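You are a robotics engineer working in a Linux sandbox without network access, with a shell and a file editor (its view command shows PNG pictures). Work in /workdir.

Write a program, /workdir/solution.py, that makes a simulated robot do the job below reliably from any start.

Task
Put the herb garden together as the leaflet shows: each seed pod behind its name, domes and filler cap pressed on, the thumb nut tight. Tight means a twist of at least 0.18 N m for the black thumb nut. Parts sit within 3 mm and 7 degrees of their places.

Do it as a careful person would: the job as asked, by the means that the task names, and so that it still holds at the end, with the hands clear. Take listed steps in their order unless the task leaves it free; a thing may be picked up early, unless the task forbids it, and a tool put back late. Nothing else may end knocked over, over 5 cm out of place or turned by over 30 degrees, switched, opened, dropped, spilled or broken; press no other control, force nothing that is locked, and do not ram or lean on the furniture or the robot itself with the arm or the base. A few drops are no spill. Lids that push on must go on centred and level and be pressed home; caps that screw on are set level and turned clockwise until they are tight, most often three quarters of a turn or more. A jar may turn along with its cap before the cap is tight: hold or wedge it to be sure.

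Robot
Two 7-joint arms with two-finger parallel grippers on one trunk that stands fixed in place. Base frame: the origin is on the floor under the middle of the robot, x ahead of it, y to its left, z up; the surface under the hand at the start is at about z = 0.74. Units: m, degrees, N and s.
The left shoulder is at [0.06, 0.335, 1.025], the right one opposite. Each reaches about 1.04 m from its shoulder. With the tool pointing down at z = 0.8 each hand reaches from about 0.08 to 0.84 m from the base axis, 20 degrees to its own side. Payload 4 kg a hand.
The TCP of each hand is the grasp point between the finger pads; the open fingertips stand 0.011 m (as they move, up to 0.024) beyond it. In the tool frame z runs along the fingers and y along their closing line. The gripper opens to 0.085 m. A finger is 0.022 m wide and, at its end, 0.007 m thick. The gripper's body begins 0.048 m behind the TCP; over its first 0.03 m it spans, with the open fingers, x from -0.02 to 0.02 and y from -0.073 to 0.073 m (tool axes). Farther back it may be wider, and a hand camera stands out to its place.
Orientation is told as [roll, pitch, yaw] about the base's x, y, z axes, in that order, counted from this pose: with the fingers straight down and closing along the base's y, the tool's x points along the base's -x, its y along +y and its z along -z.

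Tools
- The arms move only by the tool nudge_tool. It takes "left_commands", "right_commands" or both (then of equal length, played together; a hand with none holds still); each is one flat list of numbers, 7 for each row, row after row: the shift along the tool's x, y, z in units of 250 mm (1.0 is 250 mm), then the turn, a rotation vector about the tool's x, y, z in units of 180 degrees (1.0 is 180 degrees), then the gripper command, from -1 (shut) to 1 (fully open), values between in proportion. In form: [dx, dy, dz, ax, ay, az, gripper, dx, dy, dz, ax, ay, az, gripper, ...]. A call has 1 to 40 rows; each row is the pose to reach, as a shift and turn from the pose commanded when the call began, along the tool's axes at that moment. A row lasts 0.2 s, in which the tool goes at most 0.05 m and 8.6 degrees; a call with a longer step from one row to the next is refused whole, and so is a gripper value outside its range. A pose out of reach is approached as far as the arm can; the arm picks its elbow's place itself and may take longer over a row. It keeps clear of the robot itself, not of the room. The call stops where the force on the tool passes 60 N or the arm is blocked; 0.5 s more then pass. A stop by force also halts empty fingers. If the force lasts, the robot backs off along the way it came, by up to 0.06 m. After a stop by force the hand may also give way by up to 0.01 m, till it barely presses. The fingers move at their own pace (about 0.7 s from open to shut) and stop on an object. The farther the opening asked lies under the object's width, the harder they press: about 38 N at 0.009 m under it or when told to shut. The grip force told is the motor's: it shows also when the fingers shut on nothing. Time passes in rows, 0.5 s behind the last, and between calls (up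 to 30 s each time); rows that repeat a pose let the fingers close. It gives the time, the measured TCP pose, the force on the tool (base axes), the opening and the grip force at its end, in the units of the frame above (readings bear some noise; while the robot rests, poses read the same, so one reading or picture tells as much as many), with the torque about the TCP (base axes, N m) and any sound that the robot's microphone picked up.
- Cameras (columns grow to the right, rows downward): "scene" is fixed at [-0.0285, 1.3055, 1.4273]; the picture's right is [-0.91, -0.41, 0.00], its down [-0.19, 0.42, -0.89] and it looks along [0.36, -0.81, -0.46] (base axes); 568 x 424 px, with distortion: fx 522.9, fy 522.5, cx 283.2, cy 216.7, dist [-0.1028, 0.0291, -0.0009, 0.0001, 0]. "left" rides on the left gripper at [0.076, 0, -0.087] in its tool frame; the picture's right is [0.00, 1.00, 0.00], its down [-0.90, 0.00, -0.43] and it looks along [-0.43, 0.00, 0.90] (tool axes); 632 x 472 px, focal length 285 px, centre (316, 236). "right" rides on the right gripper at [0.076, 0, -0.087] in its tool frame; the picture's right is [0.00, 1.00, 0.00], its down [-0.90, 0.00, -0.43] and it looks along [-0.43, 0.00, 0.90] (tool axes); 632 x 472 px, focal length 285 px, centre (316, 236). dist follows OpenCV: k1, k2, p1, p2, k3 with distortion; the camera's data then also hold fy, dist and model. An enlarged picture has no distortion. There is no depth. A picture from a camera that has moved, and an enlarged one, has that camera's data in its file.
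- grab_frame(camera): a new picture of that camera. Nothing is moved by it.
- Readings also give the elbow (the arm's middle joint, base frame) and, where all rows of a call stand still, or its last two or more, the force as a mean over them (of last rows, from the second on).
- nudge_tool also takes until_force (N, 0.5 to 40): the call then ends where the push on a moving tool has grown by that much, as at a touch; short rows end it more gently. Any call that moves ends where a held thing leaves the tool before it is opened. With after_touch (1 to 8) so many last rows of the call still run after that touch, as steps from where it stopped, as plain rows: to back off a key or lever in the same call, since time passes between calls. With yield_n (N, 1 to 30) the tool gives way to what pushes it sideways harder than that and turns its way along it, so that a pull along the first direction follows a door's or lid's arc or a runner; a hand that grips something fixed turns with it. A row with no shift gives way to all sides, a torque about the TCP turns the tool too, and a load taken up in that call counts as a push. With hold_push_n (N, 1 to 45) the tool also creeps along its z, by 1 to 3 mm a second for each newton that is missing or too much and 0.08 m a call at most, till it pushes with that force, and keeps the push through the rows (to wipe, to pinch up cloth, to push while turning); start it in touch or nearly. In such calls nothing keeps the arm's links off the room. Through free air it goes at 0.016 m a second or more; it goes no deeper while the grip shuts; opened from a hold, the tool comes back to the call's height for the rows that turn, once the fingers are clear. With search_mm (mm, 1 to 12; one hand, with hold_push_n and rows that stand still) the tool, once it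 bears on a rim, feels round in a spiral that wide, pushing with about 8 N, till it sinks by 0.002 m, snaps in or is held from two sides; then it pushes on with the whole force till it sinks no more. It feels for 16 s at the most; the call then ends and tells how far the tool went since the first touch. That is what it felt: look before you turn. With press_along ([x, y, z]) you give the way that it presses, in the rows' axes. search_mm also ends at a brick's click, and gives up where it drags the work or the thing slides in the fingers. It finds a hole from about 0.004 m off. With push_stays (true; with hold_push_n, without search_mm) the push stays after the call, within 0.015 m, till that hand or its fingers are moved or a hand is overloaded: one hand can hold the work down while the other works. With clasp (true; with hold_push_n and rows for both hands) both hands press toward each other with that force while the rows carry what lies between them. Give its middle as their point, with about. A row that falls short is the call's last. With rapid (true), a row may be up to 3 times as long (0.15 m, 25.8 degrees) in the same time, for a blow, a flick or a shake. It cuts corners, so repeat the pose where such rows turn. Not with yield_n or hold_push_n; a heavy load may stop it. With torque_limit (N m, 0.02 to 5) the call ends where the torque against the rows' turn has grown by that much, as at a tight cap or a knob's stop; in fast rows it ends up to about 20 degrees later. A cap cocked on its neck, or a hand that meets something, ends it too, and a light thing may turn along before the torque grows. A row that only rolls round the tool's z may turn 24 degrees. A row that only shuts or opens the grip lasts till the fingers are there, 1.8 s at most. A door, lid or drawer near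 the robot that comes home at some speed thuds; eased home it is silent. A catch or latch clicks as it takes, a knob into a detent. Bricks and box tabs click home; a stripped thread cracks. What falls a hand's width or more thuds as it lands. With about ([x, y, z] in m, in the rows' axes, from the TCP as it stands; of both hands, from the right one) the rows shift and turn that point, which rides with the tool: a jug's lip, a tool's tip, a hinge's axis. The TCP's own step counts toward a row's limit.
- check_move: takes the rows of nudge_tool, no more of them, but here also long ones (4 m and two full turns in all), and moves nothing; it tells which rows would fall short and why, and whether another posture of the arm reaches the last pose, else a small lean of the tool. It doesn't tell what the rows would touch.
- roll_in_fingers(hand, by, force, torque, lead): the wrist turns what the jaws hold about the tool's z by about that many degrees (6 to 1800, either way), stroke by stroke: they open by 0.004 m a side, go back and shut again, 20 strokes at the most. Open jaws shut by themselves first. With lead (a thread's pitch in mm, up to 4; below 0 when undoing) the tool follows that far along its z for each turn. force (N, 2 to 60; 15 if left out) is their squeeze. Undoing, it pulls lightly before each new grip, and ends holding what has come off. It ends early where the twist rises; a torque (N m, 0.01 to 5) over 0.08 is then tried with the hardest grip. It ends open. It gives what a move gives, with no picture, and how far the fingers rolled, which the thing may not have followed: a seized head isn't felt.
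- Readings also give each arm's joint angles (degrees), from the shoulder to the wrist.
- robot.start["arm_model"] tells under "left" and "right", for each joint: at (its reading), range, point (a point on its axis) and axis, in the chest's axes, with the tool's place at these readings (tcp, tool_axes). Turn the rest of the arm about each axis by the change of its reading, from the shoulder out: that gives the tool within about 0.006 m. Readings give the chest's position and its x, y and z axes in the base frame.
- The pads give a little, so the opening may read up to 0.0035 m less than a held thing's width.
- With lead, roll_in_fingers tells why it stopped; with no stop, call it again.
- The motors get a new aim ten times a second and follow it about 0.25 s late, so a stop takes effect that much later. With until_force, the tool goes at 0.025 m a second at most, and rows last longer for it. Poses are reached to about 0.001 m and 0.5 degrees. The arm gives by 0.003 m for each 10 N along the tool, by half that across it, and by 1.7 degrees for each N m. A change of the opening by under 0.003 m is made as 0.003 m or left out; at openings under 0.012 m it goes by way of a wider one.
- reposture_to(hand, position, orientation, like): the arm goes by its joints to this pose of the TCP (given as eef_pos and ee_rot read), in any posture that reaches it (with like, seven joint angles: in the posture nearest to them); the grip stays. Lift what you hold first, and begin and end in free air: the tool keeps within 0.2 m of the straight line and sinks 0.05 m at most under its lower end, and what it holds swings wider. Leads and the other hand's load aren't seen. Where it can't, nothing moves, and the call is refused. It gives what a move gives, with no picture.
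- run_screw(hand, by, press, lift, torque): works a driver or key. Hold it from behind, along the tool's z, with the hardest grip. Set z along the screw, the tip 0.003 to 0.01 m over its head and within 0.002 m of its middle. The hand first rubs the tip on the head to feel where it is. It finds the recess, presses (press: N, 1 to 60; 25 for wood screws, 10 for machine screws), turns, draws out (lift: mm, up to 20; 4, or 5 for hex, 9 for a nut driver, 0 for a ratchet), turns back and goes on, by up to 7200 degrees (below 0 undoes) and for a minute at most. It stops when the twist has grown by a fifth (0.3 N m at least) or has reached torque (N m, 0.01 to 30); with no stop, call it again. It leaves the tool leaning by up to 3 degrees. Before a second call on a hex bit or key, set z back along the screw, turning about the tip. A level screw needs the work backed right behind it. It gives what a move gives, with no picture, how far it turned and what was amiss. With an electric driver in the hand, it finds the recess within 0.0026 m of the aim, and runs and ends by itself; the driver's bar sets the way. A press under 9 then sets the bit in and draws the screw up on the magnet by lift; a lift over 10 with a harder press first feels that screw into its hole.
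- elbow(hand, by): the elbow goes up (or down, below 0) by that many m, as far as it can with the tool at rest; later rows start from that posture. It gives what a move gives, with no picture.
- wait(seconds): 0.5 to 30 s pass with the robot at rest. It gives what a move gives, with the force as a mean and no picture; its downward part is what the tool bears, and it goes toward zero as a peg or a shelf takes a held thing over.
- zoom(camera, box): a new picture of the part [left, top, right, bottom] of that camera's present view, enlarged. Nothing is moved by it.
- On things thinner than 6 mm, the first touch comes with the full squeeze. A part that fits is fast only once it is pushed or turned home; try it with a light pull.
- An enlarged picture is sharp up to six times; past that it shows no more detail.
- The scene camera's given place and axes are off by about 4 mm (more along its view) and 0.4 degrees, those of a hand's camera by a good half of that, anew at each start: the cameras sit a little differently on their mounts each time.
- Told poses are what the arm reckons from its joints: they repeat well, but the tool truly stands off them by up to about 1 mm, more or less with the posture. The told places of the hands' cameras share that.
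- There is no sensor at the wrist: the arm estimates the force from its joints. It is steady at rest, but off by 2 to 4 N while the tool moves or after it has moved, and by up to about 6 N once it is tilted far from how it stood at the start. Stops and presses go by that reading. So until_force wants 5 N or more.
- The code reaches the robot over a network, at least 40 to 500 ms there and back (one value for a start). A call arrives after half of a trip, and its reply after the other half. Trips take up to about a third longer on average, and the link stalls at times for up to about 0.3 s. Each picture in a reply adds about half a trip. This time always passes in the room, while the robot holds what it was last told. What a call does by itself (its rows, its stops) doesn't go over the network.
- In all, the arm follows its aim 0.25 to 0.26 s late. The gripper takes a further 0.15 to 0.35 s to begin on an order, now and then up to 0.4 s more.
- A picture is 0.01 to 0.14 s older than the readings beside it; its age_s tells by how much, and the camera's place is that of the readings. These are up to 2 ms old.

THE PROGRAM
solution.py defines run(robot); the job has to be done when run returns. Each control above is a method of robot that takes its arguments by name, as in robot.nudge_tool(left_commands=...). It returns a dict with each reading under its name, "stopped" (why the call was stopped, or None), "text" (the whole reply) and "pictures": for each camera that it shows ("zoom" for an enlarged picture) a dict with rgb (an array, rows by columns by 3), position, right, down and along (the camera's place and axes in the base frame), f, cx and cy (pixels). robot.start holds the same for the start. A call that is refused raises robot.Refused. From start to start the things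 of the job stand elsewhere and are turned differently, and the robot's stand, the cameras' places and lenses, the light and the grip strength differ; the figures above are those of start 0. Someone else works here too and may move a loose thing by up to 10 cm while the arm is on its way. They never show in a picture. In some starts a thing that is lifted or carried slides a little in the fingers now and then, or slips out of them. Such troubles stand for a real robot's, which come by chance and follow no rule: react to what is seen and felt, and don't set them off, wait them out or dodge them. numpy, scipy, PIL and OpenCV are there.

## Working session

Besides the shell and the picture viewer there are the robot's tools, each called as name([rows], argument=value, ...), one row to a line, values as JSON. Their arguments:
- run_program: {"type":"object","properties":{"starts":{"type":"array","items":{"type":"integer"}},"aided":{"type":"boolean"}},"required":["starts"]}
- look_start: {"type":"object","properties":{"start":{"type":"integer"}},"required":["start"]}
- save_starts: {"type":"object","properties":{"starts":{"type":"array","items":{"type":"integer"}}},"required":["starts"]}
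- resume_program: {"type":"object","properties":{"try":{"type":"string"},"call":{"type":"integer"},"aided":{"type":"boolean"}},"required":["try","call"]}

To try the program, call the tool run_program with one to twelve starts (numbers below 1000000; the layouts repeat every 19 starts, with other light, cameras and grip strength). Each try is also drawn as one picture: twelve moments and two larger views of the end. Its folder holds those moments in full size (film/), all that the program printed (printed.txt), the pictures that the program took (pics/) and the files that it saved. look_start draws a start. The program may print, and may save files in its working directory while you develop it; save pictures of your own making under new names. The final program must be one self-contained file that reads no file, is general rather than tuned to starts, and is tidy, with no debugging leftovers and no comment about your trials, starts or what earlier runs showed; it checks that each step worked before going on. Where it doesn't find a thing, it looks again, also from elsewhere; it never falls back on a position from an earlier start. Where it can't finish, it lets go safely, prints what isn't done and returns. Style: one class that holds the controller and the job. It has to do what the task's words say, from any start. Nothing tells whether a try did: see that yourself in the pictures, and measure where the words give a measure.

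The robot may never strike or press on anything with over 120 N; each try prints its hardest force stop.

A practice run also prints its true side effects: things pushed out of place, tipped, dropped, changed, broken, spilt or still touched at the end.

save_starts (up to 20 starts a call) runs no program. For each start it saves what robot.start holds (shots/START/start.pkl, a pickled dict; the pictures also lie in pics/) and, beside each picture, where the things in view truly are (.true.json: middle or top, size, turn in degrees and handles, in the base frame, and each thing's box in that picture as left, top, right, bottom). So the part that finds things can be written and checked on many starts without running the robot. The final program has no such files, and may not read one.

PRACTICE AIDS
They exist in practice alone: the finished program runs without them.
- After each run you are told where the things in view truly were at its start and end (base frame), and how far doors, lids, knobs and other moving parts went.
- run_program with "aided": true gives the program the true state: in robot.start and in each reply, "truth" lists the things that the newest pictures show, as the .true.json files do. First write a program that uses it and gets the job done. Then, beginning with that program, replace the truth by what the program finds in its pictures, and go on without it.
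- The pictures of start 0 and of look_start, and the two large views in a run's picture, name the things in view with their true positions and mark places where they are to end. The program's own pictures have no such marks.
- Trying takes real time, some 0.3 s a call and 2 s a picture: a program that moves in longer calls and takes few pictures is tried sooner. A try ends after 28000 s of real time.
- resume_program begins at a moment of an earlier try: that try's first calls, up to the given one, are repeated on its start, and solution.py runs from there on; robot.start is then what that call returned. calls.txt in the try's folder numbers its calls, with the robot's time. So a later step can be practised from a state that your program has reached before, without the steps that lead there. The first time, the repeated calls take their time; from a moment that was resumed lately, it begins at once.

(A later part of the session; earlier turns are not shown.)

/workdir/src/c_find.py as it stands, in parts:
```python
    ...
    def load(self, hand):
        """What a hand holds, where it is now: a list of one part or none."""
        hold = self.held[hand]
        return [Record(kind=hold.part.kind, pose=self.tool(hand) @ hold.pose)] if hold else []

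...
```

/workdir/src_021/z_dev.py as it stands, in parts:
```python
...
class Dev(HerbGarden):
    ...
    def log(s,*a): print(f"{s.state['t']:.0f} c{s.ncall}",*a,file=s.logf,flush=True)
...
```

run_program(starts=[57,58,59,60,61,62,63,64,65,66,67,68], aided=false)

```text
start 57: the program ran to its end; ended at 732 s after 373 calls; force stops 0; side effects: none; picture: runs/021_start57/film.png
truly, at the start (base frame, m): herb trough middle [0.508, 0.116, 0.776], turned -90.0 degrees; grey planter deck middle [0.336, 0.11, 0.755], turned -93.0 degrees; net basket middle [0.421, -0.404, 0.768], turned 58.0 degrees; green basil pod middle [0.598, -0.109, 0.767], turned -70.0 degrees; net basket middle [0.51, -0.161, 0.768], turned 64.0 degrees; purple chive pod middle [0.283, -0.244, 0.767], turned -117.0 degrees; net basket middle [0.679, -0.051, 0.768], turned -68.0 degrees; yellow dill pod middle [0.672, -0.137, 0.767], turned -124.0 degrees; net basket middle [0.335, -0.111, 0.768], turned -69.0 degrees; red thyme pod middle [0.324, -0.18, 0.767], turned -107.0 degrees; orange dipstick middle [0.628, 0.187, 0.775], turned -150.0 degrees; lamp post middle [0.57, 0.345, 0.836], turned -90.0 degrees; white lamp hood middle [0.517, 0.524, 0.75], turned -32.0 degrees; clear dome middle [0.403, -0.23, 0.758], turned -85.0 degrees; clear dome middle [0.396, -0.306, 0.758], turned -92.0 degrees; clear dome middle [0.477, -0.302, 0.758], turned -89.0 degrees
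truly, at the end (base frame, m): herb trough middle [0.491, 0.099, 0.776], turned -90.0 degrees; grey planter deck middle [0.474, 0.1, 0.819], turned -90.0 degrees; net basket middle [0.467, 0.15, 0.798], turned 120.0 degrees; green basil pod middle [0.467, 0.217, 0.813], turned -41.0 degrees; net basket middle [0.467, 0.05, 0.798], turned 98.0 degrees; purple chive pod middle [0.468, 0.15, 0.813], turned -85.0 degrees; net basket middle [0.465, -0.017, 0.798], turned -53.0 degrees; yellow dill pod middle [0.466, 0.049, 0.813], turned -88.0 degrees; net basket middle [0.467, 0.216, 0.798], turned -24.0 degrees; red thyme pod middle [0.466, -0.017, 0.813], turned -94.0 degrees; orange dipstick middle [0.511, 0.183, 0.795], turned -165.0 degrees; lamp post middle [0.55, 0.098, 0.861], turned -90.0 degrees; white lamp hood middle [0.502, 0.098, 0.929], turned -91.0 degrees; clear dome middle [0.467, 0.15, 0.837], turned -53.0 degrees; clear dome middle [0.467, 0.216, 0.837], turned -33.0 degrees; clear dome middle [0.467, 0.05, 0.837], turned -44.0 degrees
The herb garden is put together.

start 58: the program ran to its end; ended at 790 s after 377 calls; force stops 0; side effects: none; picture: runs/021_start58/film.png
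truly, at the start (base frame, m): herb trough middle [0.679, 0.087, 0.776], turned 101.0 degrees; grey planter deck middle [0.443, 0.103, 0.755], turned -79.0 degrees; net basket middle [0.407, -0.395, 0.768], turned -133.0 degrees; green basil pod middle [0.501, -0.119, 0.767], turned -121.0 degrees; net basket middle [0.581, -0.168, 0.768], turned 86.0 degrees; purple chive pod middle [0.54, -0.234, 0.767], turned -106.0 degrees; net basket middle [0.387, -0.13, 0.768], turned -160.0 degrees; yellow dill pod middle [0.605, -0.244, 0.767], turned -117.0 degrees; net basket middle [0.769, -0.181, 0.768], turned 32.0 degrees; red thyme pod middle [0.454, -0.214, 0.767], turned 149.0 degrees; orange dipstick middle [0.38, 0.358, 0.775], turned 119.0 degrees; lamp post middle [0.67, 0.345, 0.836], turned -90.0 degrees; white lamp hood middle [0.623, 0.526, 0.75], turned -8.0 degrees; clear dome middle [0.41, -0.303, 0.758], turned -90.0 degrees; clear dome middle [0.497, -0.344, 0.758], turned -140.0 degrees; clear dome middle [0.593, -0.318, 0.758], turned -103.0 degrees
truly, at the end (base frame, m): herb trough middle [0.559, 0.039, 0.776], turned 101.0 degrees; grey planter deck middle [0.577, 0.042, 0.819], turned 100.0 degrees; net basket middle [0.593, -0.006, 0.798], turned -91.0 degrees; green basil pod middle [0.607, -0.071, 0.813], turned -126.0 degrees; net basket middle [0.575, 0.092, 0.798], turned 96.0 degrees; purple chive pod middle [0.593, -0.006, 0.813], turned -20.0 degrees; net basket middle [0.606, -0.071, 0.798], turned -135.0 degrees; yellow dill pod middle [0.574, 0.093, 0.813], turned -90.0 degrees; net basket middle [0.564, 0.157, 0.798], turned 88.0 degrees; red thyme pod middle [0.564, 0.156, 0.813], turned -174.0 degrees; orange dipstick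 middle [0.557, -0.047, 0.795], turned 39.0 degrees; lamp post middle [0.501, 0.029, 0.861], turned -169.0 degrees; white lamp hood middle [0.548, 0.038, 0.929], turned 100.0 degrees; clear dome middle [0.606, -0.071, 0.837], turned -64.0 degrees; clear dome middle [0.593, -0.006, 0.837], turned -97.0 degrees; clear dome middle [0.575, 0.092, 0.837], turned -62.0 degrees
The herb garden is put together.

start 59: the program ran to its end; ended at 786 s after 369 calls; force stops 0; side effects: none; picture: runs/021_start59/film.png
truly, at the start (base frame, m): herb trough middle [0.714, -0.075, 0.776], turned 167.0 degrees; grey planter deck middle [0.452, -0.009, 0.755], turned -91.0 degrees; net basket middle [0.617, -0.264, 0.768], turned -113.0 degrees; green basil pod middle [0.607, -0.388, 0.767], turned 23.0 degrees; net basket middle [0.721, -0.277, 0.768], turned -160.0 degrees; purple chive pod middle [0.413, -0.375, 0.767], turned -106.0 degrees; net basket middle [0.797, -0.312, 0.768], turned -11.0 degrees; yellow dill pod middle [0.747, -0.374, 0.767], turned -81.0 degrees; net basket middle [0.401, -0.289, 0.768], turned -74.0 degrees; red thyme pod middle [0.529, -0.28, 0.767], turned 136.0 degrees; orange dipstick middle [0.714, 0.093, 0.775], turned -123.0 degrees; lamp post middle [0.67, 0.195, 0.836], turned -90.0 degrees; white lamp hood middle [0.566, 0.359, 0.75], turned -156.0 degrees; clear dome middle [0.41, -0.464, 0.758], turned -56.0 degrees; clear dome middle [0.503, -0.474, 0.758], turned -123.0 degrees; clear dome middle [0.535, -0.368, 0.758], turned -72.0 degrees
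truly, at the end (base frame, m): herb trough middle [0.528, -0.03, 0.776], turned 167.0 degrees; grey planter deck middle [0.533, -0.011, 0.819], turned 167.0 degrees; net basket middle [0.584, -0.015, 0.798], turned -79.0 degrees; green basil pod middle [0.648, -0.028, 0.813], turned 66.0 degrees; net basket middle [0.486, 0.008, 0.798], turned -127.0 degrees; purple chive pod middle [0.585, -0.015, 0.813], turned -59.0 degrees; net basket middle [0.422, 0.024, 0.798], turned -9.0 degrees; yellow dill pod middle [0.487, 0.007, 0.813], turned -49.0 degrees; net basket middle [0.647, -0.029, 0.798], turned -45.0 degrees; red thyme pod middle [0.422, 0.023, 0.813], turned 169.0 degrees; orange dipstick middle [0.606, -0.065, 0.795], turned -106.0 degrees; lamp post middle [0.514, -0.086, 0.861], turned -103.0 degrees; white lamp hood middle [0.523, -0.039, 0.929], turned 168.0 degrees; clear dome middle [0.647, -0.029, 0.837], turned -11.0 degrees; clear dome middle [0.584, -0.015, 0.837], turned -76.0 degrees; clear dome middle [0.486, 0.008, 0.837], turned -26.0 degrees
The herb garden is put together.

start 60: the program ran to its end; ended at 783 s after 416 calls; force stops 0; side effects: none; picture: runs/021_start60/film.png
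truly, at the start (base frame, m): herb trough middle [0.564, 0.045, 0.776], turned -90.0 degrees; grey planter deck middle [0.394, 0.053, 0.755], turned -84.0 degrees; net basket middle [0.414, -0.497, 0.768], turned 133.0 degrees; green basil pod middle [0.488, -0.174, 0.767], turned -73.0 degrees; net basket middle [0.783, 0.015, 0.768], turned 66.0 degrees; purple chive pod middle [0.338, -0.206, 0.767], turned -31.0 degrees; net basket middle [0.769, -0.368, 0.768], turned 70.0 degrees; yellow dill pod middle [0.706, -0.252, 0.767], turned -107.0 degrees; net basket middle [0.607, -0.2, 0.768], turned -134.0 degrees; red thyme pod middle [0.47, -0.283, 0.767], turned 131.0 degrees; orange dipstick middle [0.623, 0.239, 0.775], turned -139.0 degrees; lamp post middle [0.62, 0.295, 0.836], turned -90.0 degrees; white lamp hood middle [0.502, 0.483, 0.75], turned 143.0 degrees; clear dome middle [0.359, -0.314, 0.758], turned -65.0 degrees; clear dome middle [0.455, -0.368, 0.758], turned 50.0 degrees; clear dome middle [0.546, -0.374, 0.758], turned -101.0 degrees
truly, at the end (base frame, m): herb trough middle [0.558, 0.044, 0.776], turned -90.0 degrees; grey planter deck middle [0.54, 0.044, 0.819], turned -90.0 degrees; net basket middle [0.533, 0.161, 0.798], turned -159.0 degrees; green basil pod middle [0.532, 0.161, 0.813], turned -38.0 degrees; net basket middle [0.531, -0.072, 0.798], turned 93.0 degrees; purple chive pod middle [0.532, 0.095, 0.813], turned 2.0 degrees; net basket middle [0.533, -0.006, 0.798], turned 119.0 degrees; yellow dill pod middle [0.534, -0.006, 0.813], turned -70.0 degrees; net basket middle [0.533, 0.095, 0.798], turned -90.0 degrees; red thyme pod middle [0.532, -0.072, 0.813], turned 146.0 degrees; orange dipstick middle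 [0.577, 0.128, 0.795], turned -50.0 degrees; lamp post middle [0.617, 0.043, 0.861], turned -90.0 degrees; white lamp hood middle [0.569, 0.044, 0.929], turned -91.0 degrees; clear dome middle [0.533, 0.161, 0.837], turned 22.0 degrees; clear dome middle [0.533, 0.095, 0.837], turned 89.0 degrees; clear dome middle [0.533, -0.006, 0.837], turned -53.0 degrees
Trying again, as the basket slipped out of the fingers.
The herb garden is put together.

start 61: the program ran to its end; ended at 773 s after 403 calls; force stops 0; side effects: none; picture: runs/021_start61/film.png
truly, at the start (base frame, m): herb trough middle [0.674, 0.126, 0.776], turned -86.0 degrees; grey planter deck middle [0.498, 0.095, 0.755], turned -88.0 degrees; net basket middle [0.584, -0.431, 0.768], turned 98.0 degrees; green basil pod middle [0.657, -0.201, 0.767], turned -79.0 degrees; net basket middle [0.869, 0.051, 0.768], turned -89.0 degrees; purple chive pod middle [0.439, -0.18, 0.767], turned 58.0 degrees; net basket middle [0.815, -0.076, 0.768], turned -158.0 degrees; yellow dill pod middle [0.728, -0.223, 0.767], turned 175.0 degrees; net basket middle [0.628, -0.119, 0.768], turned -128.0 degrees; red thyme pod middle [0.491, -0.138, 0.767], turned -96.0 degrees; orange dipstick middle [0.812, 0.144, 0.775], turned -173.0 degrees; lamp post middle [0.72, 0.345, 0.836], turned -90.0 degrees; white lamp hood middle [0.659, 0.509, 0.75], turned -156.0 degrees; clear dome middle [0.473, -0.323, 0.758], turned -74.0 degrees; clear dome middle [0.568, -0.272, 0.758], turned -90.0 degrees; clear dome middle [0.646, -0.293, 0.758], turned -19.0 degrees
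truly, at the end (base frame, m): herb trough middle [0.528, 0.074, 0.776], turned -90.0 degrees; grey planter deck middle [0.51, 0.074, 0.819], turned -90.0 degrees; net basket middle [0.502, 0.189, 0.798], turned 174.0 degrees; green basil pod middle [0.503, 0.188, 0.813], turned -18.0 degrees; net basket middle [0.502, -0.042, 0.798], turned -150.0 degrees; purple chive pod middle [0.503, 0.124, 0.813], turned 73.0 degrees; net basket middle [0.503, 0.024, 0.798], turned -113.0 degrees; yellow dill pod middle [0.503, 0.024, 0.813], turned -150.0 degrees; net basket middle [0.502, 0.124, 0.798], turned -128.0 degrees; red thyme pod middle [0.502, -0.042, 0.813], turned -82.0 degrees; orange dipstick middle [0.546, 0.157, 0.795], turned 68.0 degrees; lamp post middle [0.586, 0.073, 0.861], turned -90.0 degrees; white lamp hood middle [0.538, 0.072, 0.929], turned -90.0 degrees; clear dome middle [0.502, 0.189, 0.837], turned -28.0 degrees; clear dome middle [0.502, 0.124, 0.837], turned -45.0 degrees; clear dome middle [0.503, 0.024, 0.837], turned 10.0 degrees
The herb garden is put together.

start 62: the program ran to its end; ended at 794 s after 384 calls; force stops 0; side effects: none; picture: runs/021_start62/film.png
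truly, at the start (base frame, m): herb trough middle [0.555, -0.088, 0.776], turned -87.0 degrees; grey planter deck middle [0.388, -0.121, 0.755], turned -88.0 degrees; net basket middle [0.403, -0.334, 0.768], turned -107.0 degrees; green basil pod middle [0.511, -0.361, 0.767], turned -62.0 degrees; net basket middle [0.484, -0.585, 0.768], turned 101.0 degrees; purple chive pod middle [0.329, -0.409, 0.767], turned 167.0 degrees; net basket middle [0.599, -0.361, 0.768], turned 107.0 degrees; yellow dill pod middle [0.698, -0.379, 0.767], turned -110.0 degrees; net basket middle [0.704, -0.185, 0.768], turned -88.0 degrees; red thyme pod middle [0.501, -0.421, 0.767], turned -105.0 degrees; orange dipstick middle [0.801, -0.079, 0.775], turned -118.0 degrees; lamp post middle [0.62, 0.145, 0.836], turned -90.0 degrees; white lamp hood middle [0.543, 0.273, 0.75], turned -10.0 degrees; clear dome middle [0.415, -0.427, 0.758], turned 89.0 degrees; clear dome middle [0.366, -0.525, 0.758], turned -93.0 degrees; clear dome middle [0.583, -0.438, 0.758], turned -90.0 degrees
truly, at the end (base frame, m): herb trough middle [0.506, -0.08, 0.776], turned -87.0 degrees; grey planter deck middle [0.487, -0.08, 0.819], turned -87.0 degrees; net basket middle [0.474, 0.036, 0.798], turned -57.0 degrees; green basil pod middle [0.474, 0.036, 0.813], turned -13.0 degrees; net basket middle [0.477, -0.031, 0.798], turned 179.0 degrees; purple chive pod middle [0.476, -0.03, 0.813], turned -146.0 degrees; net basket middle [0.481, -0.131, 0.798], turned 138.0 degrees; yellow dill pod middle [0.481, -0.131, 0.813], turned -78.0 degrees; net basket middle [0.486, -0.196, 0.798], turned -84.0 degrees; red thyme pod middle [0.486, -0.196, 0.813], turned -73.0 degrees; orange dipstick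 middle [0.519, 0.005, 0.795], turned 5.0 degrees; lamp post middle [0.564, -0.078, 0.861], turned -87.0 degrees; white lamp hood middle [0.517, -0.081, 0.929], turned -87.0 degrees; clear dome middle [0.477, -0.031, 0.837], turned 135.0 degrees; clear dome middle [0.474, 0.036, 0.837], turned -30.0 degrees; clear dome middle [0.481, -0.131, 0.837], turned -42.0 degrees
The herb garden is put together.

start 63: the program ran to its end; ended at 782 s after 416 calls; force stops 0; side effects: none; picture: runs/021_start63/film.png
truly, at the start (base frame, m): herb trough middle [0.65, -0.098, 0.776], turned 95.0 degrees; grey planter deck middle [0.469, -0.082, 0.755], turned -91.0 degrees; net basket middle [0.451, -0.364, 0.768], turned -112.0 degrees; green basil pod middle [0.659, -0.358, 0.767], turned -80.0 degrees; net basket middle [0.531, -0.351, 0.768], turned -29.0 degrees; purple chive pod middle [0.431, -0.445, 0.767], turned -107.0 degrees; net basket middle [0.853, -0.579, 0.768], turned -72.0 degrees; yellow dill pod middle [0.726, -0.402, 0.767], turned -67.0 degrees; net basket middle [0.771, -0.33, 0.768], turned -68.0 degrees; red thyme pod middle [0.527, -0.434, 0.767], turned -113.0 degrees; orange dipstick middle [0.514, 0.243, 0.775], turned -173.0 degrees; lamp post middle [0.72, 0.145, 0.836], turned -90.0 degrees; white lamp hood middle [0.645, 0.354, 0.75], turned -177.0 degrees; clear dome middle [0.448, -0.545, 0.758], turned -79.0 degrees; clear dome middle [0.551, -0.55, 0.758], turned -146.0 degrees; clear dome middle [0.643, -0.452, 0.758], turned 27.0 degrees
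truly, at the end (base frame, m): herb trough middle [0.543, -0.073, 0.776], turned 95.0 degrees; grey planter deck middle [0.561, -0.071, 0.819], turned 95.0 degrees; net basket middle [0.578, -0.185, 0.798], turned -91.0 degrees; green basil pod middle [0.578, -0.185, 0.813], turned -59.0 degrees; net basket middle [0.573, -0.12, 0.798], turned -85.0 degrees; purple chive pod middle [0.573, -0.119, 0.813], turned -58.0 degrees; net basket middle [0.558, 0.046, 0.798], turned 39.0 degrees; yellow dill pod middle [0.563, -0.019, 0.813], turned -28.0 degrees; net basket middle [0.563, -0.02, 0.798], turned -18.0 degrees; red thyme pod middle [0.559, 0.047, 0.813], turned -63.0 degrees; orange dipstick middle [0.533, -0.157, 0.795], turned 162.0 degrees; lamp post middle [0.485, -0.078, 0.861], turned -85.0 degrees; white lamp hood middle [0.532, -0.074, 0.929], turned 94.0 degrees; clear dome middle [0.578, -0.185, 0.837], turned -25.0 degrees; clear dome middle [0.573, -0.12, 0.837], turned -97.0 degrees; clear dome middle [0.563, -0.02, 0.837], turned 63.0 degrees
Trying again, as the basket is no longer where it was.
The herb garden is put together.

start 64: the program ran to its end; ended at 846 s after 388 calls; force stops 0; side effects: none; picture: runs/021_start64/film.png
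truly, at the start (base frame, m): herb trough middle [0.711, -0.078, 0.776], turned 4.0 degrees; grey planter deck middle [0.463, 0.027, 0.755], turned -91.0 degrees; net basket middle [0.456, -0.234, 0.768], turned 153.0 degrees; green basil pod middle [0.557, -0.348, 0.767], turned -123.0 degrees; net basket middle [0.452, -0.489, 0.768], turned -7.0 degrees; purple chive pod middle [0.418, -0.307, 0.767], turned 138.0 degrees; net basket middle [0.586, -0.243, 0.768], turned 112.0 degrees; yellow dill pod middle [0.656, -0.233, 0.767], turned -116.0 degrees; net basket middle [0.757, -0.403, 0.768], turned -104.0 degrees; red thyme pod middle [0.488, -0.347, 0.767], turned -154.0 degrees; orange dipstick middle [0.609, 0.205, 0.775], turned 157.0 degrees; lamp post middle [0.67, 0.245, 0.836], turned -90.0 degrees; white lamp hood middle [0.516, 0.464, 0.75], turned 16.0 degrees; clear dome middle [0.391, -0.405, 0.758], turned -79.0 degrees; clear dome middle [0.507, -0.415, 0.758], turned -84.0 degrees; clear dome middle [0.597, -0.435, 0.758], turned -77.0 degrees
truly, at the end (base frame, m): herb trough middle [0.55, -0.059, 0.776], turned 3.0 degrees; grey planter deck middle [0.551, -0.078, 0.819], turned 3.0 degrees; net basket middle [0.503, -0.088, 0.798], turned 156.0 degrees; green basil pod middle [0.437, -0.092, 0.813], turned -90.0 degrees; net basket middle [0.436, -0.092, 0.798], turned 41.0 degrees; purple chive pod middle [0.503, -0.088, 0.813], turned 171.0 degrees; net basket middle [0.601, -0.083, 0.798], turned 110.0 degrees; yellow dill pod middle [0.602, -0.083, 0.813], turned -102.0 degrees; net basket middle [0.668, -0.081, 0.798], turned -70.0 degrees; red thyme pod middle [0.669, -0.081, 0.813], turned -134.0 degrees; orange dipstick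 middle [0.467, -0.046, 0.795], turned 85.0 degrees; lamp post middle [0.547, 0.0, 0.861], turned -87.0 degrees; white lamp hood middle [0.55, -0.048, 0.929], turned 3.0 degrees; clear dome middle [0.436, -0.092, 0.837], turned -31.0 degrees; clear dome middle [0.503, -0.088, 0.837], turned -52.0 degrees; clear dome middle [0.601, -0.083, 0.837], turned -47.0 degrees
The herb garden is put together.

start 65: the program ran to its end; ended at 687 s after 378 calls; force stops 0; side effects: none; picture: runs/021_start65/film.png
truly, at the start (base frame, m): herb trough middle [0.549, -0.045, 0.776], turned -90.0 degrees; grey planter deck middle [0.386, -0.084, 0.755], turned -92.0 degrees; net basket middle [0.399, -0.29, 0.768], turned 170.0 degrees; green basil pod middle [0.469, -0.278, 0.767], turned -108.0 degrees; net basket middle [0.754, -0.094, 0.768], turned -47.0 degrees; purple chive pod middle [0.373, -0.36, 0.767], turned -59.0 degrees; net basket middle [0.598, -0.275, 0.768], turned 97.0 degrees; yellow dill pod middle [0.733, -0.37, 0.767], turned -129.0 degrees; net basket middle [0.682, -0.187, 0.768], turned -105.0 degrees; red thyme pod middle [0.529, -0.312, 0.767], turned 72.0 degrees; orange dipstick middle [0.686, 0.273, 0.775], turned 71.0 degrees; lamp post middle [0.62, 0.195, 0.836], turned -90.0 degrees; white lamp hood middle [0.474, 0.304, 0.75], turned -178.0 degrees; clear dome middle [0.44, -0.537, 0.758], turned -80.0 degrees; clear dome middle [0.444, -0.438, 0.758], turned 48.0 degrees; clear dome middle [0.549, -0.437, 0.758], turned -115.0 degrees
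truly, at the end (base frame, m): herb trough middle [0.53, -0.033, 0.776], turned -94.0 degrees; grey planter deck middle [0.512, -0.031, 0.819], turned -94.0 degrees; net basket middle [0.511, 0.085, 0.798], turned -150.0 degrees; green basil pod middle [0.511, 0.084, 0.813], turned -67.0 degrees; net basket middle [0.496, -0.146, 0.798], turned -33.0 degrees; purple chive pod middle [0.508, 0.02, 0.813], turned -17.0 degrees; net basket middle [0.508, 0.02, 0.798], turned 138.0 degrees; yellow dill pod middle [0.501, -0.082, 0.813], turned -86.0 degrees; net basket middle [0.501, -0.081, 0.798], turned -79.0 degrees; red thyme pod middle [0.495, -0.146, 0.813], turned 102.0 degrees; orange dipstick middle [0.554, 0.049, 0.795], turned 52.0 degrees; lamp post middle [0.588, -0.038, 0.861], turned -94.0 degrees; white lamp hood middle [0.54, -0.035, 0.929], turned -94.0 degrees; clear dome middle [0.511, 0.085, 0.837], turned -8.0 degrees; clear dome middle [0.508, 0.02, 0.837], turned 105.0 degrees; clear dome middle [0.501, -0.081, 0.837], turned -74.0 degrees
The herb garden is put together.

start 66: the program ran to its end; ended at 744 s after 384 calls; force stops 0; side effects: none; picture: runs/021_start66/film.png
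truly, at the start (base frame, m): herb trough middle [0.495, -0.052, 0.776], turned -89.0 degrees; grey planter deck middle [0.298, 0.0, 0.755], turned -101.0 degrees; net basket middle [0.501, -0.283, 0.768], turned 157.0 degrees; green basil pod middle [0.382, -0.324, 0.767], turned -123.0 degrees; net basket middle [0.37, -0.58, 0.768], turned 107.0 degrees; purple chive pod middle [0.261, -0.368, 0.767], turned -101.0 degrees; net basket middle [0.268, -0.561, 0.768], turned 29.0 degrees; yellow dill pod middle [0.576, -0.398, 0.767], turned -8.0 degrees; net basket middle [0.629, -0.302, 0.768], turned -177.0 degrees; red thyme pod middle [0.259, -0.263, 0.767], turned -55.0 degrees; orange dipstick middle [0.603, 0.145, 0.775], turned -52.0 degrees; lamp post middle [0.52, 0.195, 0.836], turned -90.0 degrees; white lamp hood middle [0.362, 0.425, 0.75], turned 7.0 degrees; clear dome middle [0.256, -0.475, 0.758], turned -77.0 degrees; clear dome middle [0.351, -0.429, 0.758], turned -60.0 degrees; clear dome middle [0.442, -0.469, 0.758], turned -88.0 degrees
truly, at the end (base frame, m): herb trough middle [0.495, -0.052, 0.776], turned -89.0 degrees; grey planter deck middle [0.477, -0.053, 0.819], turned -89.0 degrees; net basket middle [0.469, -0.104, 0.798], turned -156.0 degrees; green basil pod middle [0.467, 0.064, 0.813], turned -75.0 degrees; net basket middle [0.469, -0.003, 0.798], turned -178.0 degrees; purple chive pod middle [0.469, -0.002, 0.813], turned -63.0 degrees; net basket middle [0.467, 0.064, 0.798], turned 120.0 degrees; yellow dill pod middle [0.468, -0.103, 0.813], turned 53.0 degrees; net basket middle [0.472, -0.169, 0.798], turned -161.0 degrees; red thyme pod middle [0.472, -0.168, 0.813], turned -53.0 degrees; orange dipstick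 middle [0.512, 0.03, 0.795], turned -67.0 degrees; lamp post middle [0.553, -0.051, 0.861], turned -89.0 degrees; white lamp hood middle [0.506, -0.052, 0.929], turned -90.0 degrees; clear dome middle [0.467, 0.064, 0.837], turned 22.0 degrees; clear dome middle [0.469, -0.003, 0.837], turned 1.0 degrees; clear dome middle [0.469, -0.104, 0.837], turned -40.0 degrees
The herb garden is put together.

start 67: the program ran to its end; ended at 783 s after 379 calls; force stops 0; side effects: none; picture: runs/021_start67/film.png
truly, at the start (base frame, m): herb trough middle [0.588, 0.131, 0.776], turned -90.0 degrees; grey planter deck middle [0.43, 0.1, 0.755], turned -91.0 degrees; net basket middle [0.535, -0.095, 0.768], turned -65.0 degrees; green basil pod middle [0.704, -0.154, 0.767], turned -33.0 degrees; net basket middle [0.784, -0.401, 0.768], turned -14.0 degrees; purple chive pod middle [0.429, -0.239, 0.767], turned 22.0 degrees; net basket middle [0.41, -0.111, 0.768], turned -152.0 degrees; yellow dill pod middle [0.782, -0.208, 0.767], turned -67.0 degrees; net basket middle [0.46, -0.412, 0.768], turned 125.0 degrees; red thyme pod middle [0.548, -0.251, 0.767], turned 156.0 degrees; orange dipstick middle [0.722, 0.094, 0.775], turned -39.0 degrees; lamp post middle [0.67, 0.345, 0.836], turned -90.0 degrees; white lamp hood middle [0.567, 0.529, 0.75], turned -85.0 degrees; clear dome middle [0.428, -0.331, 0.758], turned -89.0 degrees; clear dome middle [0.513, -0.332, 0.758], turned -93.0 degrees; clear dome middle [0.591, -0.313, 0.758], turned -90.0 degrees
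truly, at the end (base frame, m): herb trough middle [0.461, 0.102, 0.776], turned -90.0 degrees; grey planter deck middle [0.444, 0.103, 0.819], turned -90.0 degrees; net basket middle [0.437, 0.052, 0.798], turned -79.0 degrees; green basil pod middle [0.433, 0.218, 0.813], turned 7.0 degrees; net basket middle [0.437, -0.014, 0.798], turned 45.0 degrees; purple chive pod middle [0.435, 0.153, 0.813], turned 57.0 degrees; net basket middle [0.434, 0.218, 0.798], turned -125.0 degrees; yellow dill pod middle [0.438, 0.052, 0.813], turned -8.0 degrees; net basket middle [0.435, 0.153, 0.798], turned -176.0 degrees; red thyme pod middle [0.437, -0.015, 0.813], turned 172.0 degrees; orange dipstick middle [0.479, 0.186, 0.795], turned -159.0 degrees; lamp post middle [0.52, 0.102, 0.861], turned -90.0 degrees; white lamp hood middle [0.472, 0.101, 0.929], turned -90.0 degrees; clear dome middle [0.434, 0.218, 0.837], turned -48.0 degrees; clear dome middle [0.435, 0.153, 0.837], turned -45.0 degrees; clear dome middle [0.437, 0.052, 0.837], turned -60.0 degrees
The herb garden is put together.

start 68: the program ran to its end; ended at 727 s after 384 calls; force stops 0; side effects: none; picture: runs/021_start68/film.png
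truly, at the start (base frame, m): herb trough middle [0.506, -0.083, 0.776], turned -93.0 degrees; grey planter deck middle [0.332, -0.072, 0.755], turned -92.0 degrees; net basket middle [0.316, -0.345, 0.768], turned 28.0 degrees; green basil pod middle [0.401, -0.375, 0.767], turned -67.0 degrees; net basket middle [0.47, -0.307, 0.768], turned -123.0 degrees; purple chive pod middle [0.383, -0.311, 0.767], turned 164.0 degrees; net basket middle [0.688, -0.092, 0.768], turned -62.0 degrees; yellow dill pod middle [0.711, -0.404, 0.767], turned 33.0 degrees; net basket middle [0.691, -0.253, 0.768], turned 105.0 degrees; red thyme pod middle [0.306, -0.41, 0.767], turned 8.0 degrees; orange dipstick middle [0.447, 0.228, 0.775], turned -19.0 degrees; lamp post middle [0.57, 0.145, 0.836], turned -90.0 degrees; white lamp hood middle [0.368, 0.373, 0.75], turned 9.0 degrees; clear dome middle [0.349, -0.577, 0.758], turned -92.0 degrees; clear dome middle [0.385, -0.446, 0.758], turned 4.0 degrees; clear dome middle [0.487, -0.498, 0.758], turned -90.0 degrees
truly, at the end (base frame, m): herb trough middle [0.496, -0.075, 0.776], turned -93.0 degrees; grey planter deck middle [0.477, -0.073, 0.819], turned -93.0 degrees; net basket middle [0.476, 0.044, 0.798], turned 71.0 degrees; green basil pod middle [0.476, 0.045, 0.813], turned -25.0 degrees; net basket middle [0.471, -0.022, 0.798], turned -98.0 degrees; purple chive pod middle [0.47, -0.022, 0.813], turned -169.0 degrees; net basket middle [0.467, -0.122, 0.798], turned -50.0 degrees; yellow dill pod middle [0.468, -0.122, 0.813], turned 76.0 degrees; net basket middle [0.464, -0.189, 0.798], turned 117.0 degrees; red thyme pod middle [0.465, -0.19, 0.813], turned 50.0 degrees; orange dipstick middle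 [0.517, 0.008, 0.795], turned 23.0 degrees; lamp post middle [0.554, -0.079, 0.861], turned -93.0 degrees; white lamp hood middle [0.506, -0.077, 0.929], turned -93.0 degrees; clear dome middle [0.476, 0.044, 0.837], turned -3.0 degrees; clear dome middle [0.471, -0.022, 0.837], turned 58.0 degrees; clear dome middle [0.467, -0.122, 0.837], turned -33.0 degrees
The herb garden is put together.
```

```bash
cd /workdir; ls runs/021_start57 | grep -v pkl; ls runs/021_start57/film; for s in 57 58 59 60 61 62 63 64 65 66 67 68; do echo "== $s snaps $(grep -c 'heard: snap' runs/021_start$s/log.txt) other-sounds: $(grep -o "heard: [^']*" runs/021_start$s/log.txt | grep -v snap | sort | uniq -c | tr '\n' ' ')"; grep -E "RAISED|REFUSED|False" runs/021_start$s/log.txt | grep -v resists | cut -c1-170; done
```

```text
calls.txt
film
film.png
log.txt
pics
printed.txt
solution.py
00_0s.png
01_28s.png
02_74s.png
03_103s.png
04_133s.png
05_166s.png
06_223s.png
07_278s.png
08_357s.png
09_447s.png
10_598s.png
11_732s.png
== 57 snaps 5 other-sounds: 
120 c55 locate ('basket', False, [0.04, 1.0, -1.03], [336.0, -111.2, 740.0, 0.0, 0.0, -0.0], '') (0s)
== 58 snaps 5 other-sounds: 
== 59 snaps 5 other-sounds: 
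== 60 snaps 5 other-sounds:       1 heard: thud 
118 c59 aim RAISED Setback('the basket slipped out of the fingers')
118 c59 insert RAISED Setback('the basket slipped out of the fingers')
118 c59 install RAISED Setback('the basket slipped out of the fingers')
== 61 snaps 5 other-sounds: 
273 c146 locate ('dill', False, [0.06, 1.0, -0.93], [728.0, -223.1, 740.0, 0.0, -0.0, -0.0], '') (0s)
368 c198 is_seated ('dome', False, [0.64, 6.97, 0.16], '') (0s)
== 62 snaps 5 other-sounds: 
== 63 snaps 5 other-sounds: 
152 c73 locate ('basket', False, [0.0, 1.0, -0.94], [530.7, -350.3, 740.0, 0.0, 0.0, 0.0], '') (0s)
152 c73 relocate RAISED Setback('the basket is no longer where it was')
152 c73 pick RAISED Setback('the basket is no longer where it was')
152 c73 install RAISED Setback('the basket is no longer where it was')
259 c139 is_seated ('basket', False, [0.59, 10.61, 0.78], '') (0s)
== 64 snaps 5 other-sounds: 
== 65 snaps 5 other-sounds: 
== 66 snaps 5 other-sounds: 
283 c165 locate ('dome', False, [0.11, 1.0, -1.01], [254.7, -477.5, 740.0, 0.0, 0.0, 0.0], '') (0s)
== 67 snaps 5 other-sounds: 
151 c69 locate ('basket', False, [0.0, 1.0, -0.93], [458.5, -413.4, 740.0, -0.0, 0.0, 0.0], '') (0s)
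== 68 snaps 5 other-sounds: 
```

View /workdir/runs/021_start60/film.png

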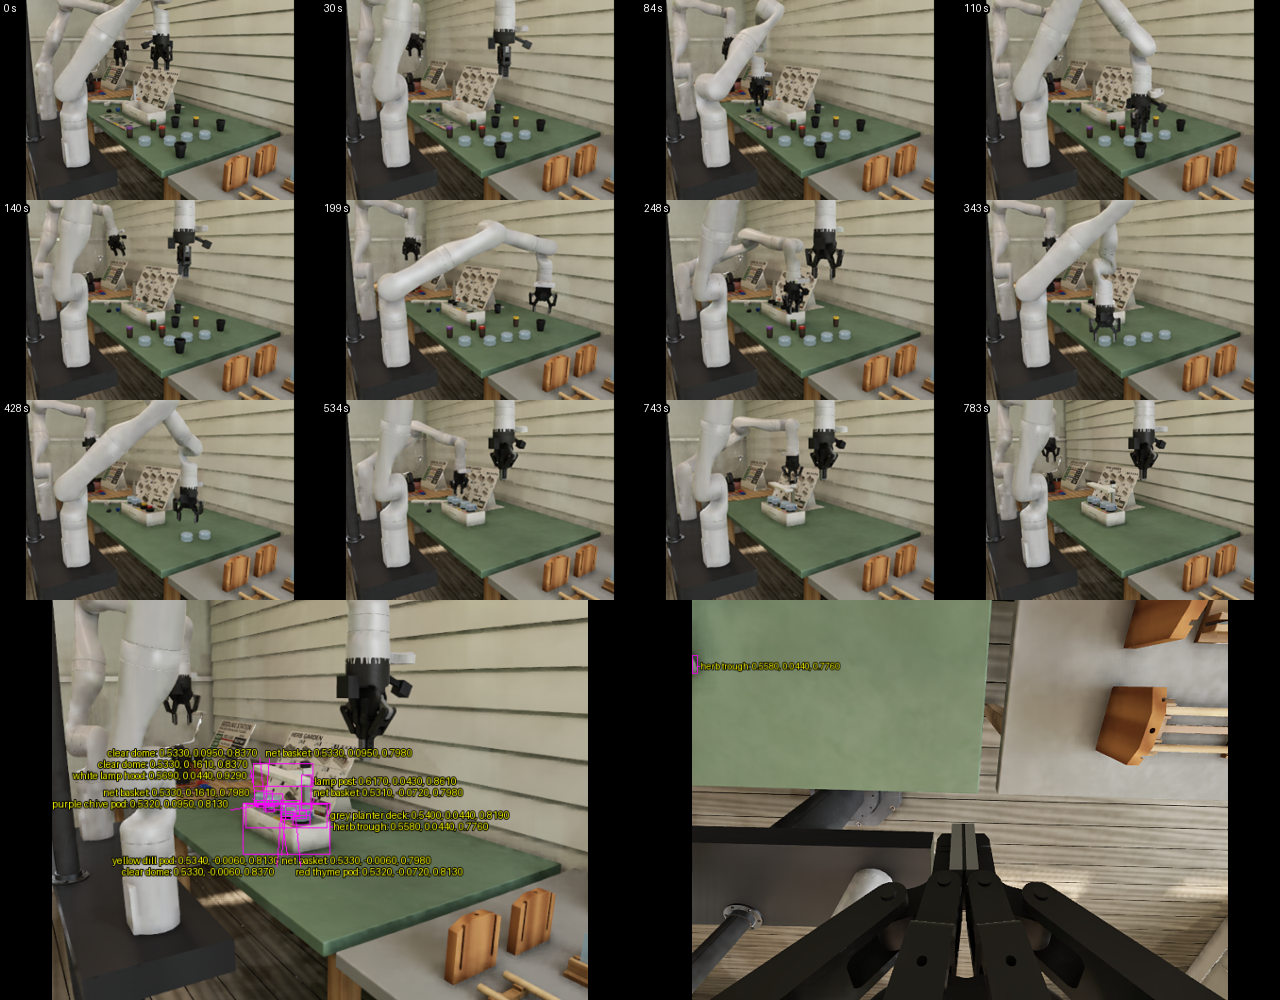

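```bash
cd /workdir; cat > chk.py <<'E'
import sys,re,pickle,cv2,numpy as np
run=int(sys.argv[1]); ims=[]
for s in map(int,sys.argv[2:]):
    L=open(f'runs/{run:03d}_start{s}/log.txt').read().split('\n'); out=[]
    for i,l in enumerate(L):
        if ' resists ' in l:
            a,b=(float(re.search(r'Tz (\S+)',L[i-k])[1]) for k in(2,1)); out.append(round(a-b,2))
    print(s,out,[l.split('locate_hood')[1][:8] for l in L if 'locate_hood' in l and 'view' not in l])
    n=[int(re.search(r'view (\d+)',l)[1]) for l in L if ' view ' in l][-1]
    im=cv2.imdecode(pickle.load(open(f'runs/{run:03d}_start{s}/v{n:03d}.pkl','rb'))['picture']['jpg'],1)[:,:,::-1].copy()
    cv2.putText(im,str(s),(5,25),0,.9,(0,255,255),2); ims.append(cv2.resize(im,(474,354),interpolation=cv2.INTER_AREA))
while len(ims)%4: ims.append(ims[0]*0)
cv2.imwrite('v/m1.png',np.vstack([np.hstack(ims[i:i+4]) for i in range(0,len(ims),4)]))
E
python chk.py 21 57 58 59 60 61 62 63 64 65 66 67 68; ls runs/021_start57/pics | tail -5; tail -5 runs/021_start57/calls.txt | cut -c1-250
```

```text
57 [0.04, 0.06, 0.47, 0.5] [' (-4.0, ', ' (-0.8, ']
58 [-0.03, 0.04, 0.34, 0.38] [' (-3.2, ', ' (-0.9, ']
59 [0.12, 0.08, 0.45, 0.27] [' (-3.2, ', ' (1.3, [']
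60 [0.14, 0.1, 0.6, 0.65] [' (-3.6, ', ' (-0.8, ']
61 [0.15, 0.07, 0.43, 0.53] [' (-4.0, ', ' (-0.2, ']
62 [-0.11, 0.06, 0.47, 0.43] [' (-2.7, ', ' (-0.4, ']
63 [0.15, 0.08, 0.48, 0.45] [' (-2.7, ', ' (-1.1, ']
64 [0.0, -0.02, 0.6, 0.52] [' (-3.8, ', ' (-0.9, ']
65 [0.07, 0.0, 0.38, 0.46] [' (-3.8, ', ' (-0.2, ']
66 [0.09, 0.01, 0.4, 0.47] [' (-3.4, ', ' (-0.6, ']
67 [0.05, 0.02, 0.61, 0.43] [' (-3.4, ', ' (-0.4, ']
68 [0.03, 0.0, 0.38, 0.29] [' (-3.6, ', ' (0.1, [']
409_right.png
411_right.json
411_right.png
418_right.json
418_right.png
369 724.0 s nudge_tool
370 725.4 s nudge_tool
371 727.1 s nudge_tool
372 727.3 s grab_frame
373 732.2 s nudge_tool
```

View /workdir/v/m1.png

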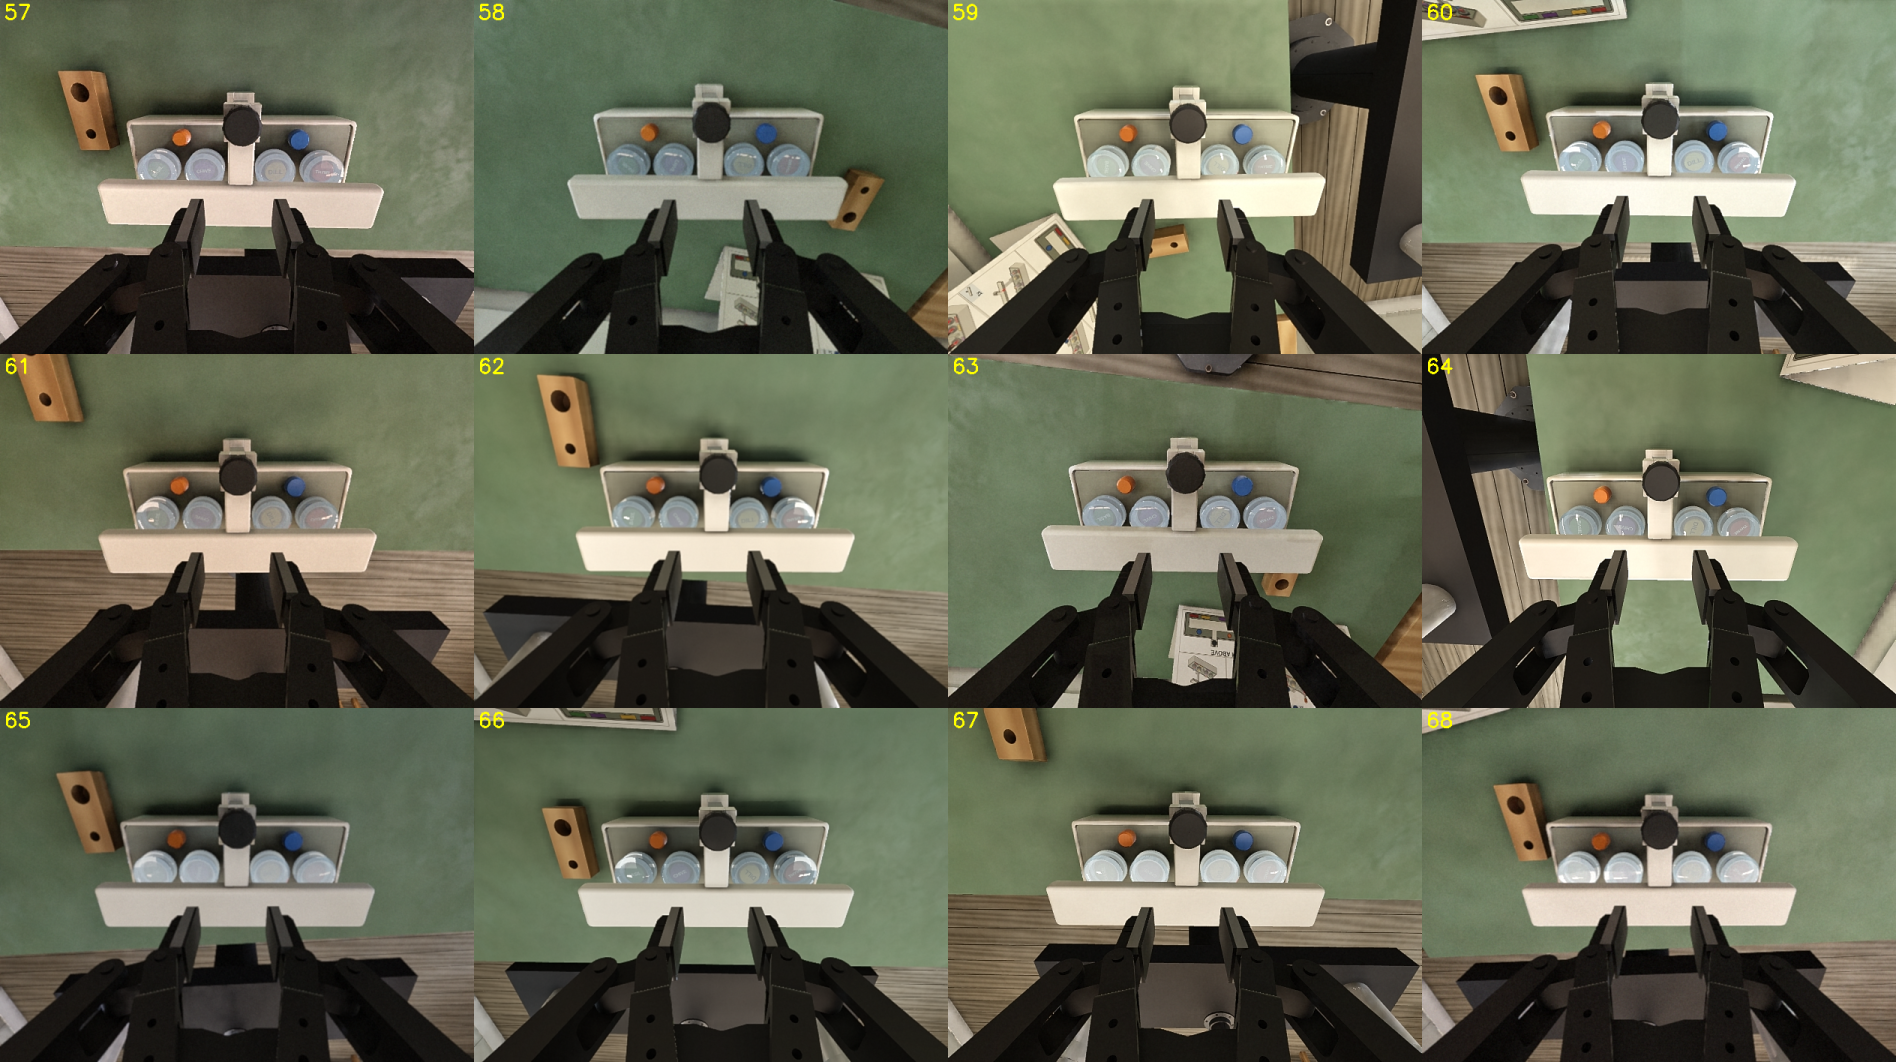

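```bash
cd /workdir; grep -H SPY runs/01[0-9]_*/log.txt | cut -c1-200 | tail -40; cat src/x_nut.py
```

```text
runs/016_start37/log.txt:317 c155 SPY trough[553, -46, 776] y6.0 t0 post[547, 12, 861] y-84.0 t1 hood[550, -36, 929] y4.0 t2
runs/016_start37/log.txt:334 c163 SPY trough[553, -46, 776] y6.0 t0 post[548, 13, 861] y-86.0 t1 hood[550, -34, 930] y1.0 t1
runs/016_start37/log.txt:338 c167 SPY trough[553, -46, 776] y6.0 t0 post[548, 12, 861] y-84.0 t1 hood[551, -35, 929] y3.0 t1
runs/016_start37/log.txt:338 c168 SPY trough[553, -46, 776] y6.0 t0 post[548, 12, 861] y-84.0 t1 hood[551, -35, 929] y3.0 t1
runs/016_start37/log.txt:344 c172 SPY trough[553, -46, 776] y6.0 t0 post[547, 12, 861] y-84.0 t1 hood[549, -35, 929] y3.0 t1
runs/016_start37/log.txt:357 c179 SPY trough[553, -46, 776] y6.0 t0 post[547, 12, 861] y-84.0 t1 hood[549, -35, 929] y3.0 t1
runs/016_start37/log.txt:368 c187 SPY trough[553, -46, 776] y6.0 t0 post[548, 12, 861] y-84.0 t1 hood[551, -35, 929] y4.0 t1
runs/016_start37/log.txt:378 c195 SPY trough[553, -46, 776] y6.0 t0 post[548, 12, 861] y-84.0 t1 hood[552, -35, 929] y4.0 t1
runs/016_start37/log.txt:389 c203 SPY trough[553, -46, 776] y6.0 t0 post[548, 12, 861] y-84.0 t1 hood[553, -35, 929] y4.0 t1
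runs/016_start37/log.txt:411 c214 SPY trough[553, -46, 776] y6.0 t0 post[548, 12, 861] y-84.0 t1 hood[553, -35, 929] y5.0 t1
runs/016_start37/log.txt:414 c217 SPY trough[553, -46, 776] y6.0 t0 post[547, 13, 861] y-86.0 t1 hood[549, -35, 929] y3.0 t1
runs/016_start37/log.txt:415 c219 SPY trough[553, -46, 776] y6.0 t0 post[547, 13, 861] y-86.0 t1 hood[549, -34, 929] y2.0 t1
runs/016_start37/log.txt:417 c221 SPY trough[553, -46, 776] y6.0 t0 post[547, 13, 861] y-87.0 t1 hood[549, -34, 930] y2.0 t1
runs/016_start37/log.txt:418 c223 SPY trough[553, -46, 776] y6.0 t0 post[547, 13, 861] y-87.0 t0 hood[548, -33, 930] y2.0 t0
runs/016_start37/log.txt:420 c225 SPY trough[553, -46, 776] y6.0 t0 post[547, 13, 861] y-87.0 t0 hood[548, -33, 930] y1.0 t0
runs/016_start37/log.txt:421 c227 SPY trough[553, -46, 776] y6.0 t0 post[547, 13, 861] y-87.0 t0 hood[548, -33, 930] y1.0 t0
runs/016_start37/log.txt:423 c229 SPY trough[553, -46, 776] y6.0 t0 post[547, 14, 860] y-87.0 t0 hood[548, -33, 930] y1.0 t0
runs/016_start37/log.txt:424 c231 SPY trough[553, -46, 776] y6.0 t0 post[547, 14, 860] y-87.0 t0 hood[548, -33, 930] y1.0 t0
runs/017_start38/log.txt:829 c400 SPY trough[493, 100, 776] y-90.0 t0 post[552, 100, 861] y-90.0 t1 hood[504, 103, 929] y-94.0 t1
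runs/017_start38/log.txt:840 c407 SPY trough[493, 100, 776] y-90.0 t0 post[552, 99, 861] y-90.0 t1 hood[504, 99, 929] y-91.0 t1
runs/017_start41/log.txt:814 c362 SPY trough[553, 41, 776] y-90.0 t0 post[611, 41, 861] y-90.0 t1 hood[563, 45, 929] y-94.0 t1
runs/017_start41/log.txt:825 c369 SPY trough[553, 41, 776] y-90.0 t0 post[611, 40, 861] y-90.0 t1 hood[563, 40, 929] y-90.0 t1
runs/017_start48/log.txt:770 c382 SPY trough[458, 104, 776] y-90.0 t0 post[517, 104, 861] y-90.0 t1 hood[469, 108, 929] y-94.0 t1
runs/017_start48/log.txt:781 c389 SPY trough[458, 104, 776] y-90.0 t0 post[517, 103, 861] y-90.0 t1 hood[469, 104, 929] y-91.0 t1
runs/017_start50/log.txt:739 c361 SPY trough[528, 50, 776] y-5.0 t0 post[533, 108, 861] y-95.0 t1 hood[526, 61, 929] y-10.0 t1
runs/017_start50/log.txt:749 c368 SPY trough[528, 50, 776] y-5.0 t0 post[535, 108, 861] y-95.0 t1 hood[530, 61, 929] y-7.0 t1
runs/017_start53/log.txt:722 c376 SPY trough[569, -59, 776] y-91.0 t0 post[627, -59, 861] y-91.0 t1 hood[580, -56, 929] y-94.0 t1
runs/017_start53/log.txt:732 c383 SPY trough[569, -59, 776] y-91.0 t0 post[627, -60, 861] y-91.0 t1 hood[579, -60, 929] y-91.0 t1
runs/018_start39/log.txt:816 c378 SPY trough[564, 49, 776] y101.0 t0 post[507, 37, 861] y-169.0 t1 hood[554, 43, 929] y97.0 t1
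runs/018_start39/log.txt:828 c385 SPY trough[564, 49, 776] y101.0 t0 post[507, 39, 861] y-169.0 t1 hood[554, 47, 929] y100.0 t1
runs/018_start43/log.txt:1049 c481 SPY trough[503, -78, 776] y-88.0 t0 post[561, -75, 861] y-88.0 t1 hood[513, -74, 929] y-92.0 t1
runs/018_start43/log.txt:1060 c488 SPY trough[503, -78, 776] y-88.0 t0 post[561, -76, 861] y-88.0 t1 hood[513, -77, 929] y-89.0 t1
runs/018_start44/log.txt:710 c374 SPY trough[543, -60, 776] y94.0 t0 post[485, -64, 861] y-86.0 t1 hood[532, -64, 929] y90.0 t1
runs/018_start44/log.txt:720 c381 SPY trough[543, -60, 776] y94.0 t0 post[485, -63, 861] y-86.0 t1 hood[532, -60, 929] y93.0 t1
runs/018_start47/log.txt:739 c372 SPY trough[494, -52, 776] y-89.0 t0 post[553, -51, 861] y-89.0 t1 hood[505, -48, 929] y-93.0 t1
runs/018_start47/log.txt:749 c379 SPY trough[494, -52, 776] y-89.0 t0 post[553, -52, 861] y-89.0 t1 hood[505, -52, 929] y-91.0 t1
runs/018_start54/log.txt:741 c376 SPY trough[514, 10, 776] y-175.0 t0 post[519, -48, 861] y-85.0 t1 hood[518, 0, 929] y-179.0 t1
runs/018_start54/log.txt:750 c383 SPY trough[514, 10, 776] y-175.0 t0 post[518, -48, 861] y-85.0 t1 hood[514, 0, 929] y-176.0 t1
runs/018_start56/log.txt:709 c378 SPY trough[563, -57, 776] y6.0 t0 post[556, 1, 861] y-84.0 t1 hood[558, -47, 929] y2.0 t1
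runs/018_start56/log.txt:718 c385 SPY trough[563, -57, 776] y6.0 t0 post[557, 1, 861] y-84.0 t1 hood[562, -47, 929] y6.0 t1
class Nut(Dev):
    def places(s,h): return [p for p in Dev.places(s,h) if p.kind in('deck','cap','post','hood','nut')]
    def resists(s,hand):
        s.spy(hand); r=Dev.resists(s,hand)
        if r: s.spy(hand)
        return r
    def withdraw(s):
        try:
            p=s.steps[-1]; h=p.hand; pt=s.apply(p.part.pose,(0,0,3.5))
            touch=s.reach_over(h,pt+(0,0,20),42); s.lower(h,s.shifted(touch,z=-18)); s.spy(h)
            s.grip(h,18)
            for i in range(8): s.turn(h,3,18,step=1.5); s.spy(h)
            s.grip(h,42); s.rise(h,40)
        except Exception as e: s.log('X',repr(e))
        Dev.withdraw(s)
def run(robot):
    g=Nut(robot)
    try: g.run()
    except Exception:
        g.log(traceback.format_exc()); print(traceback.format_exc()[-150:])
```

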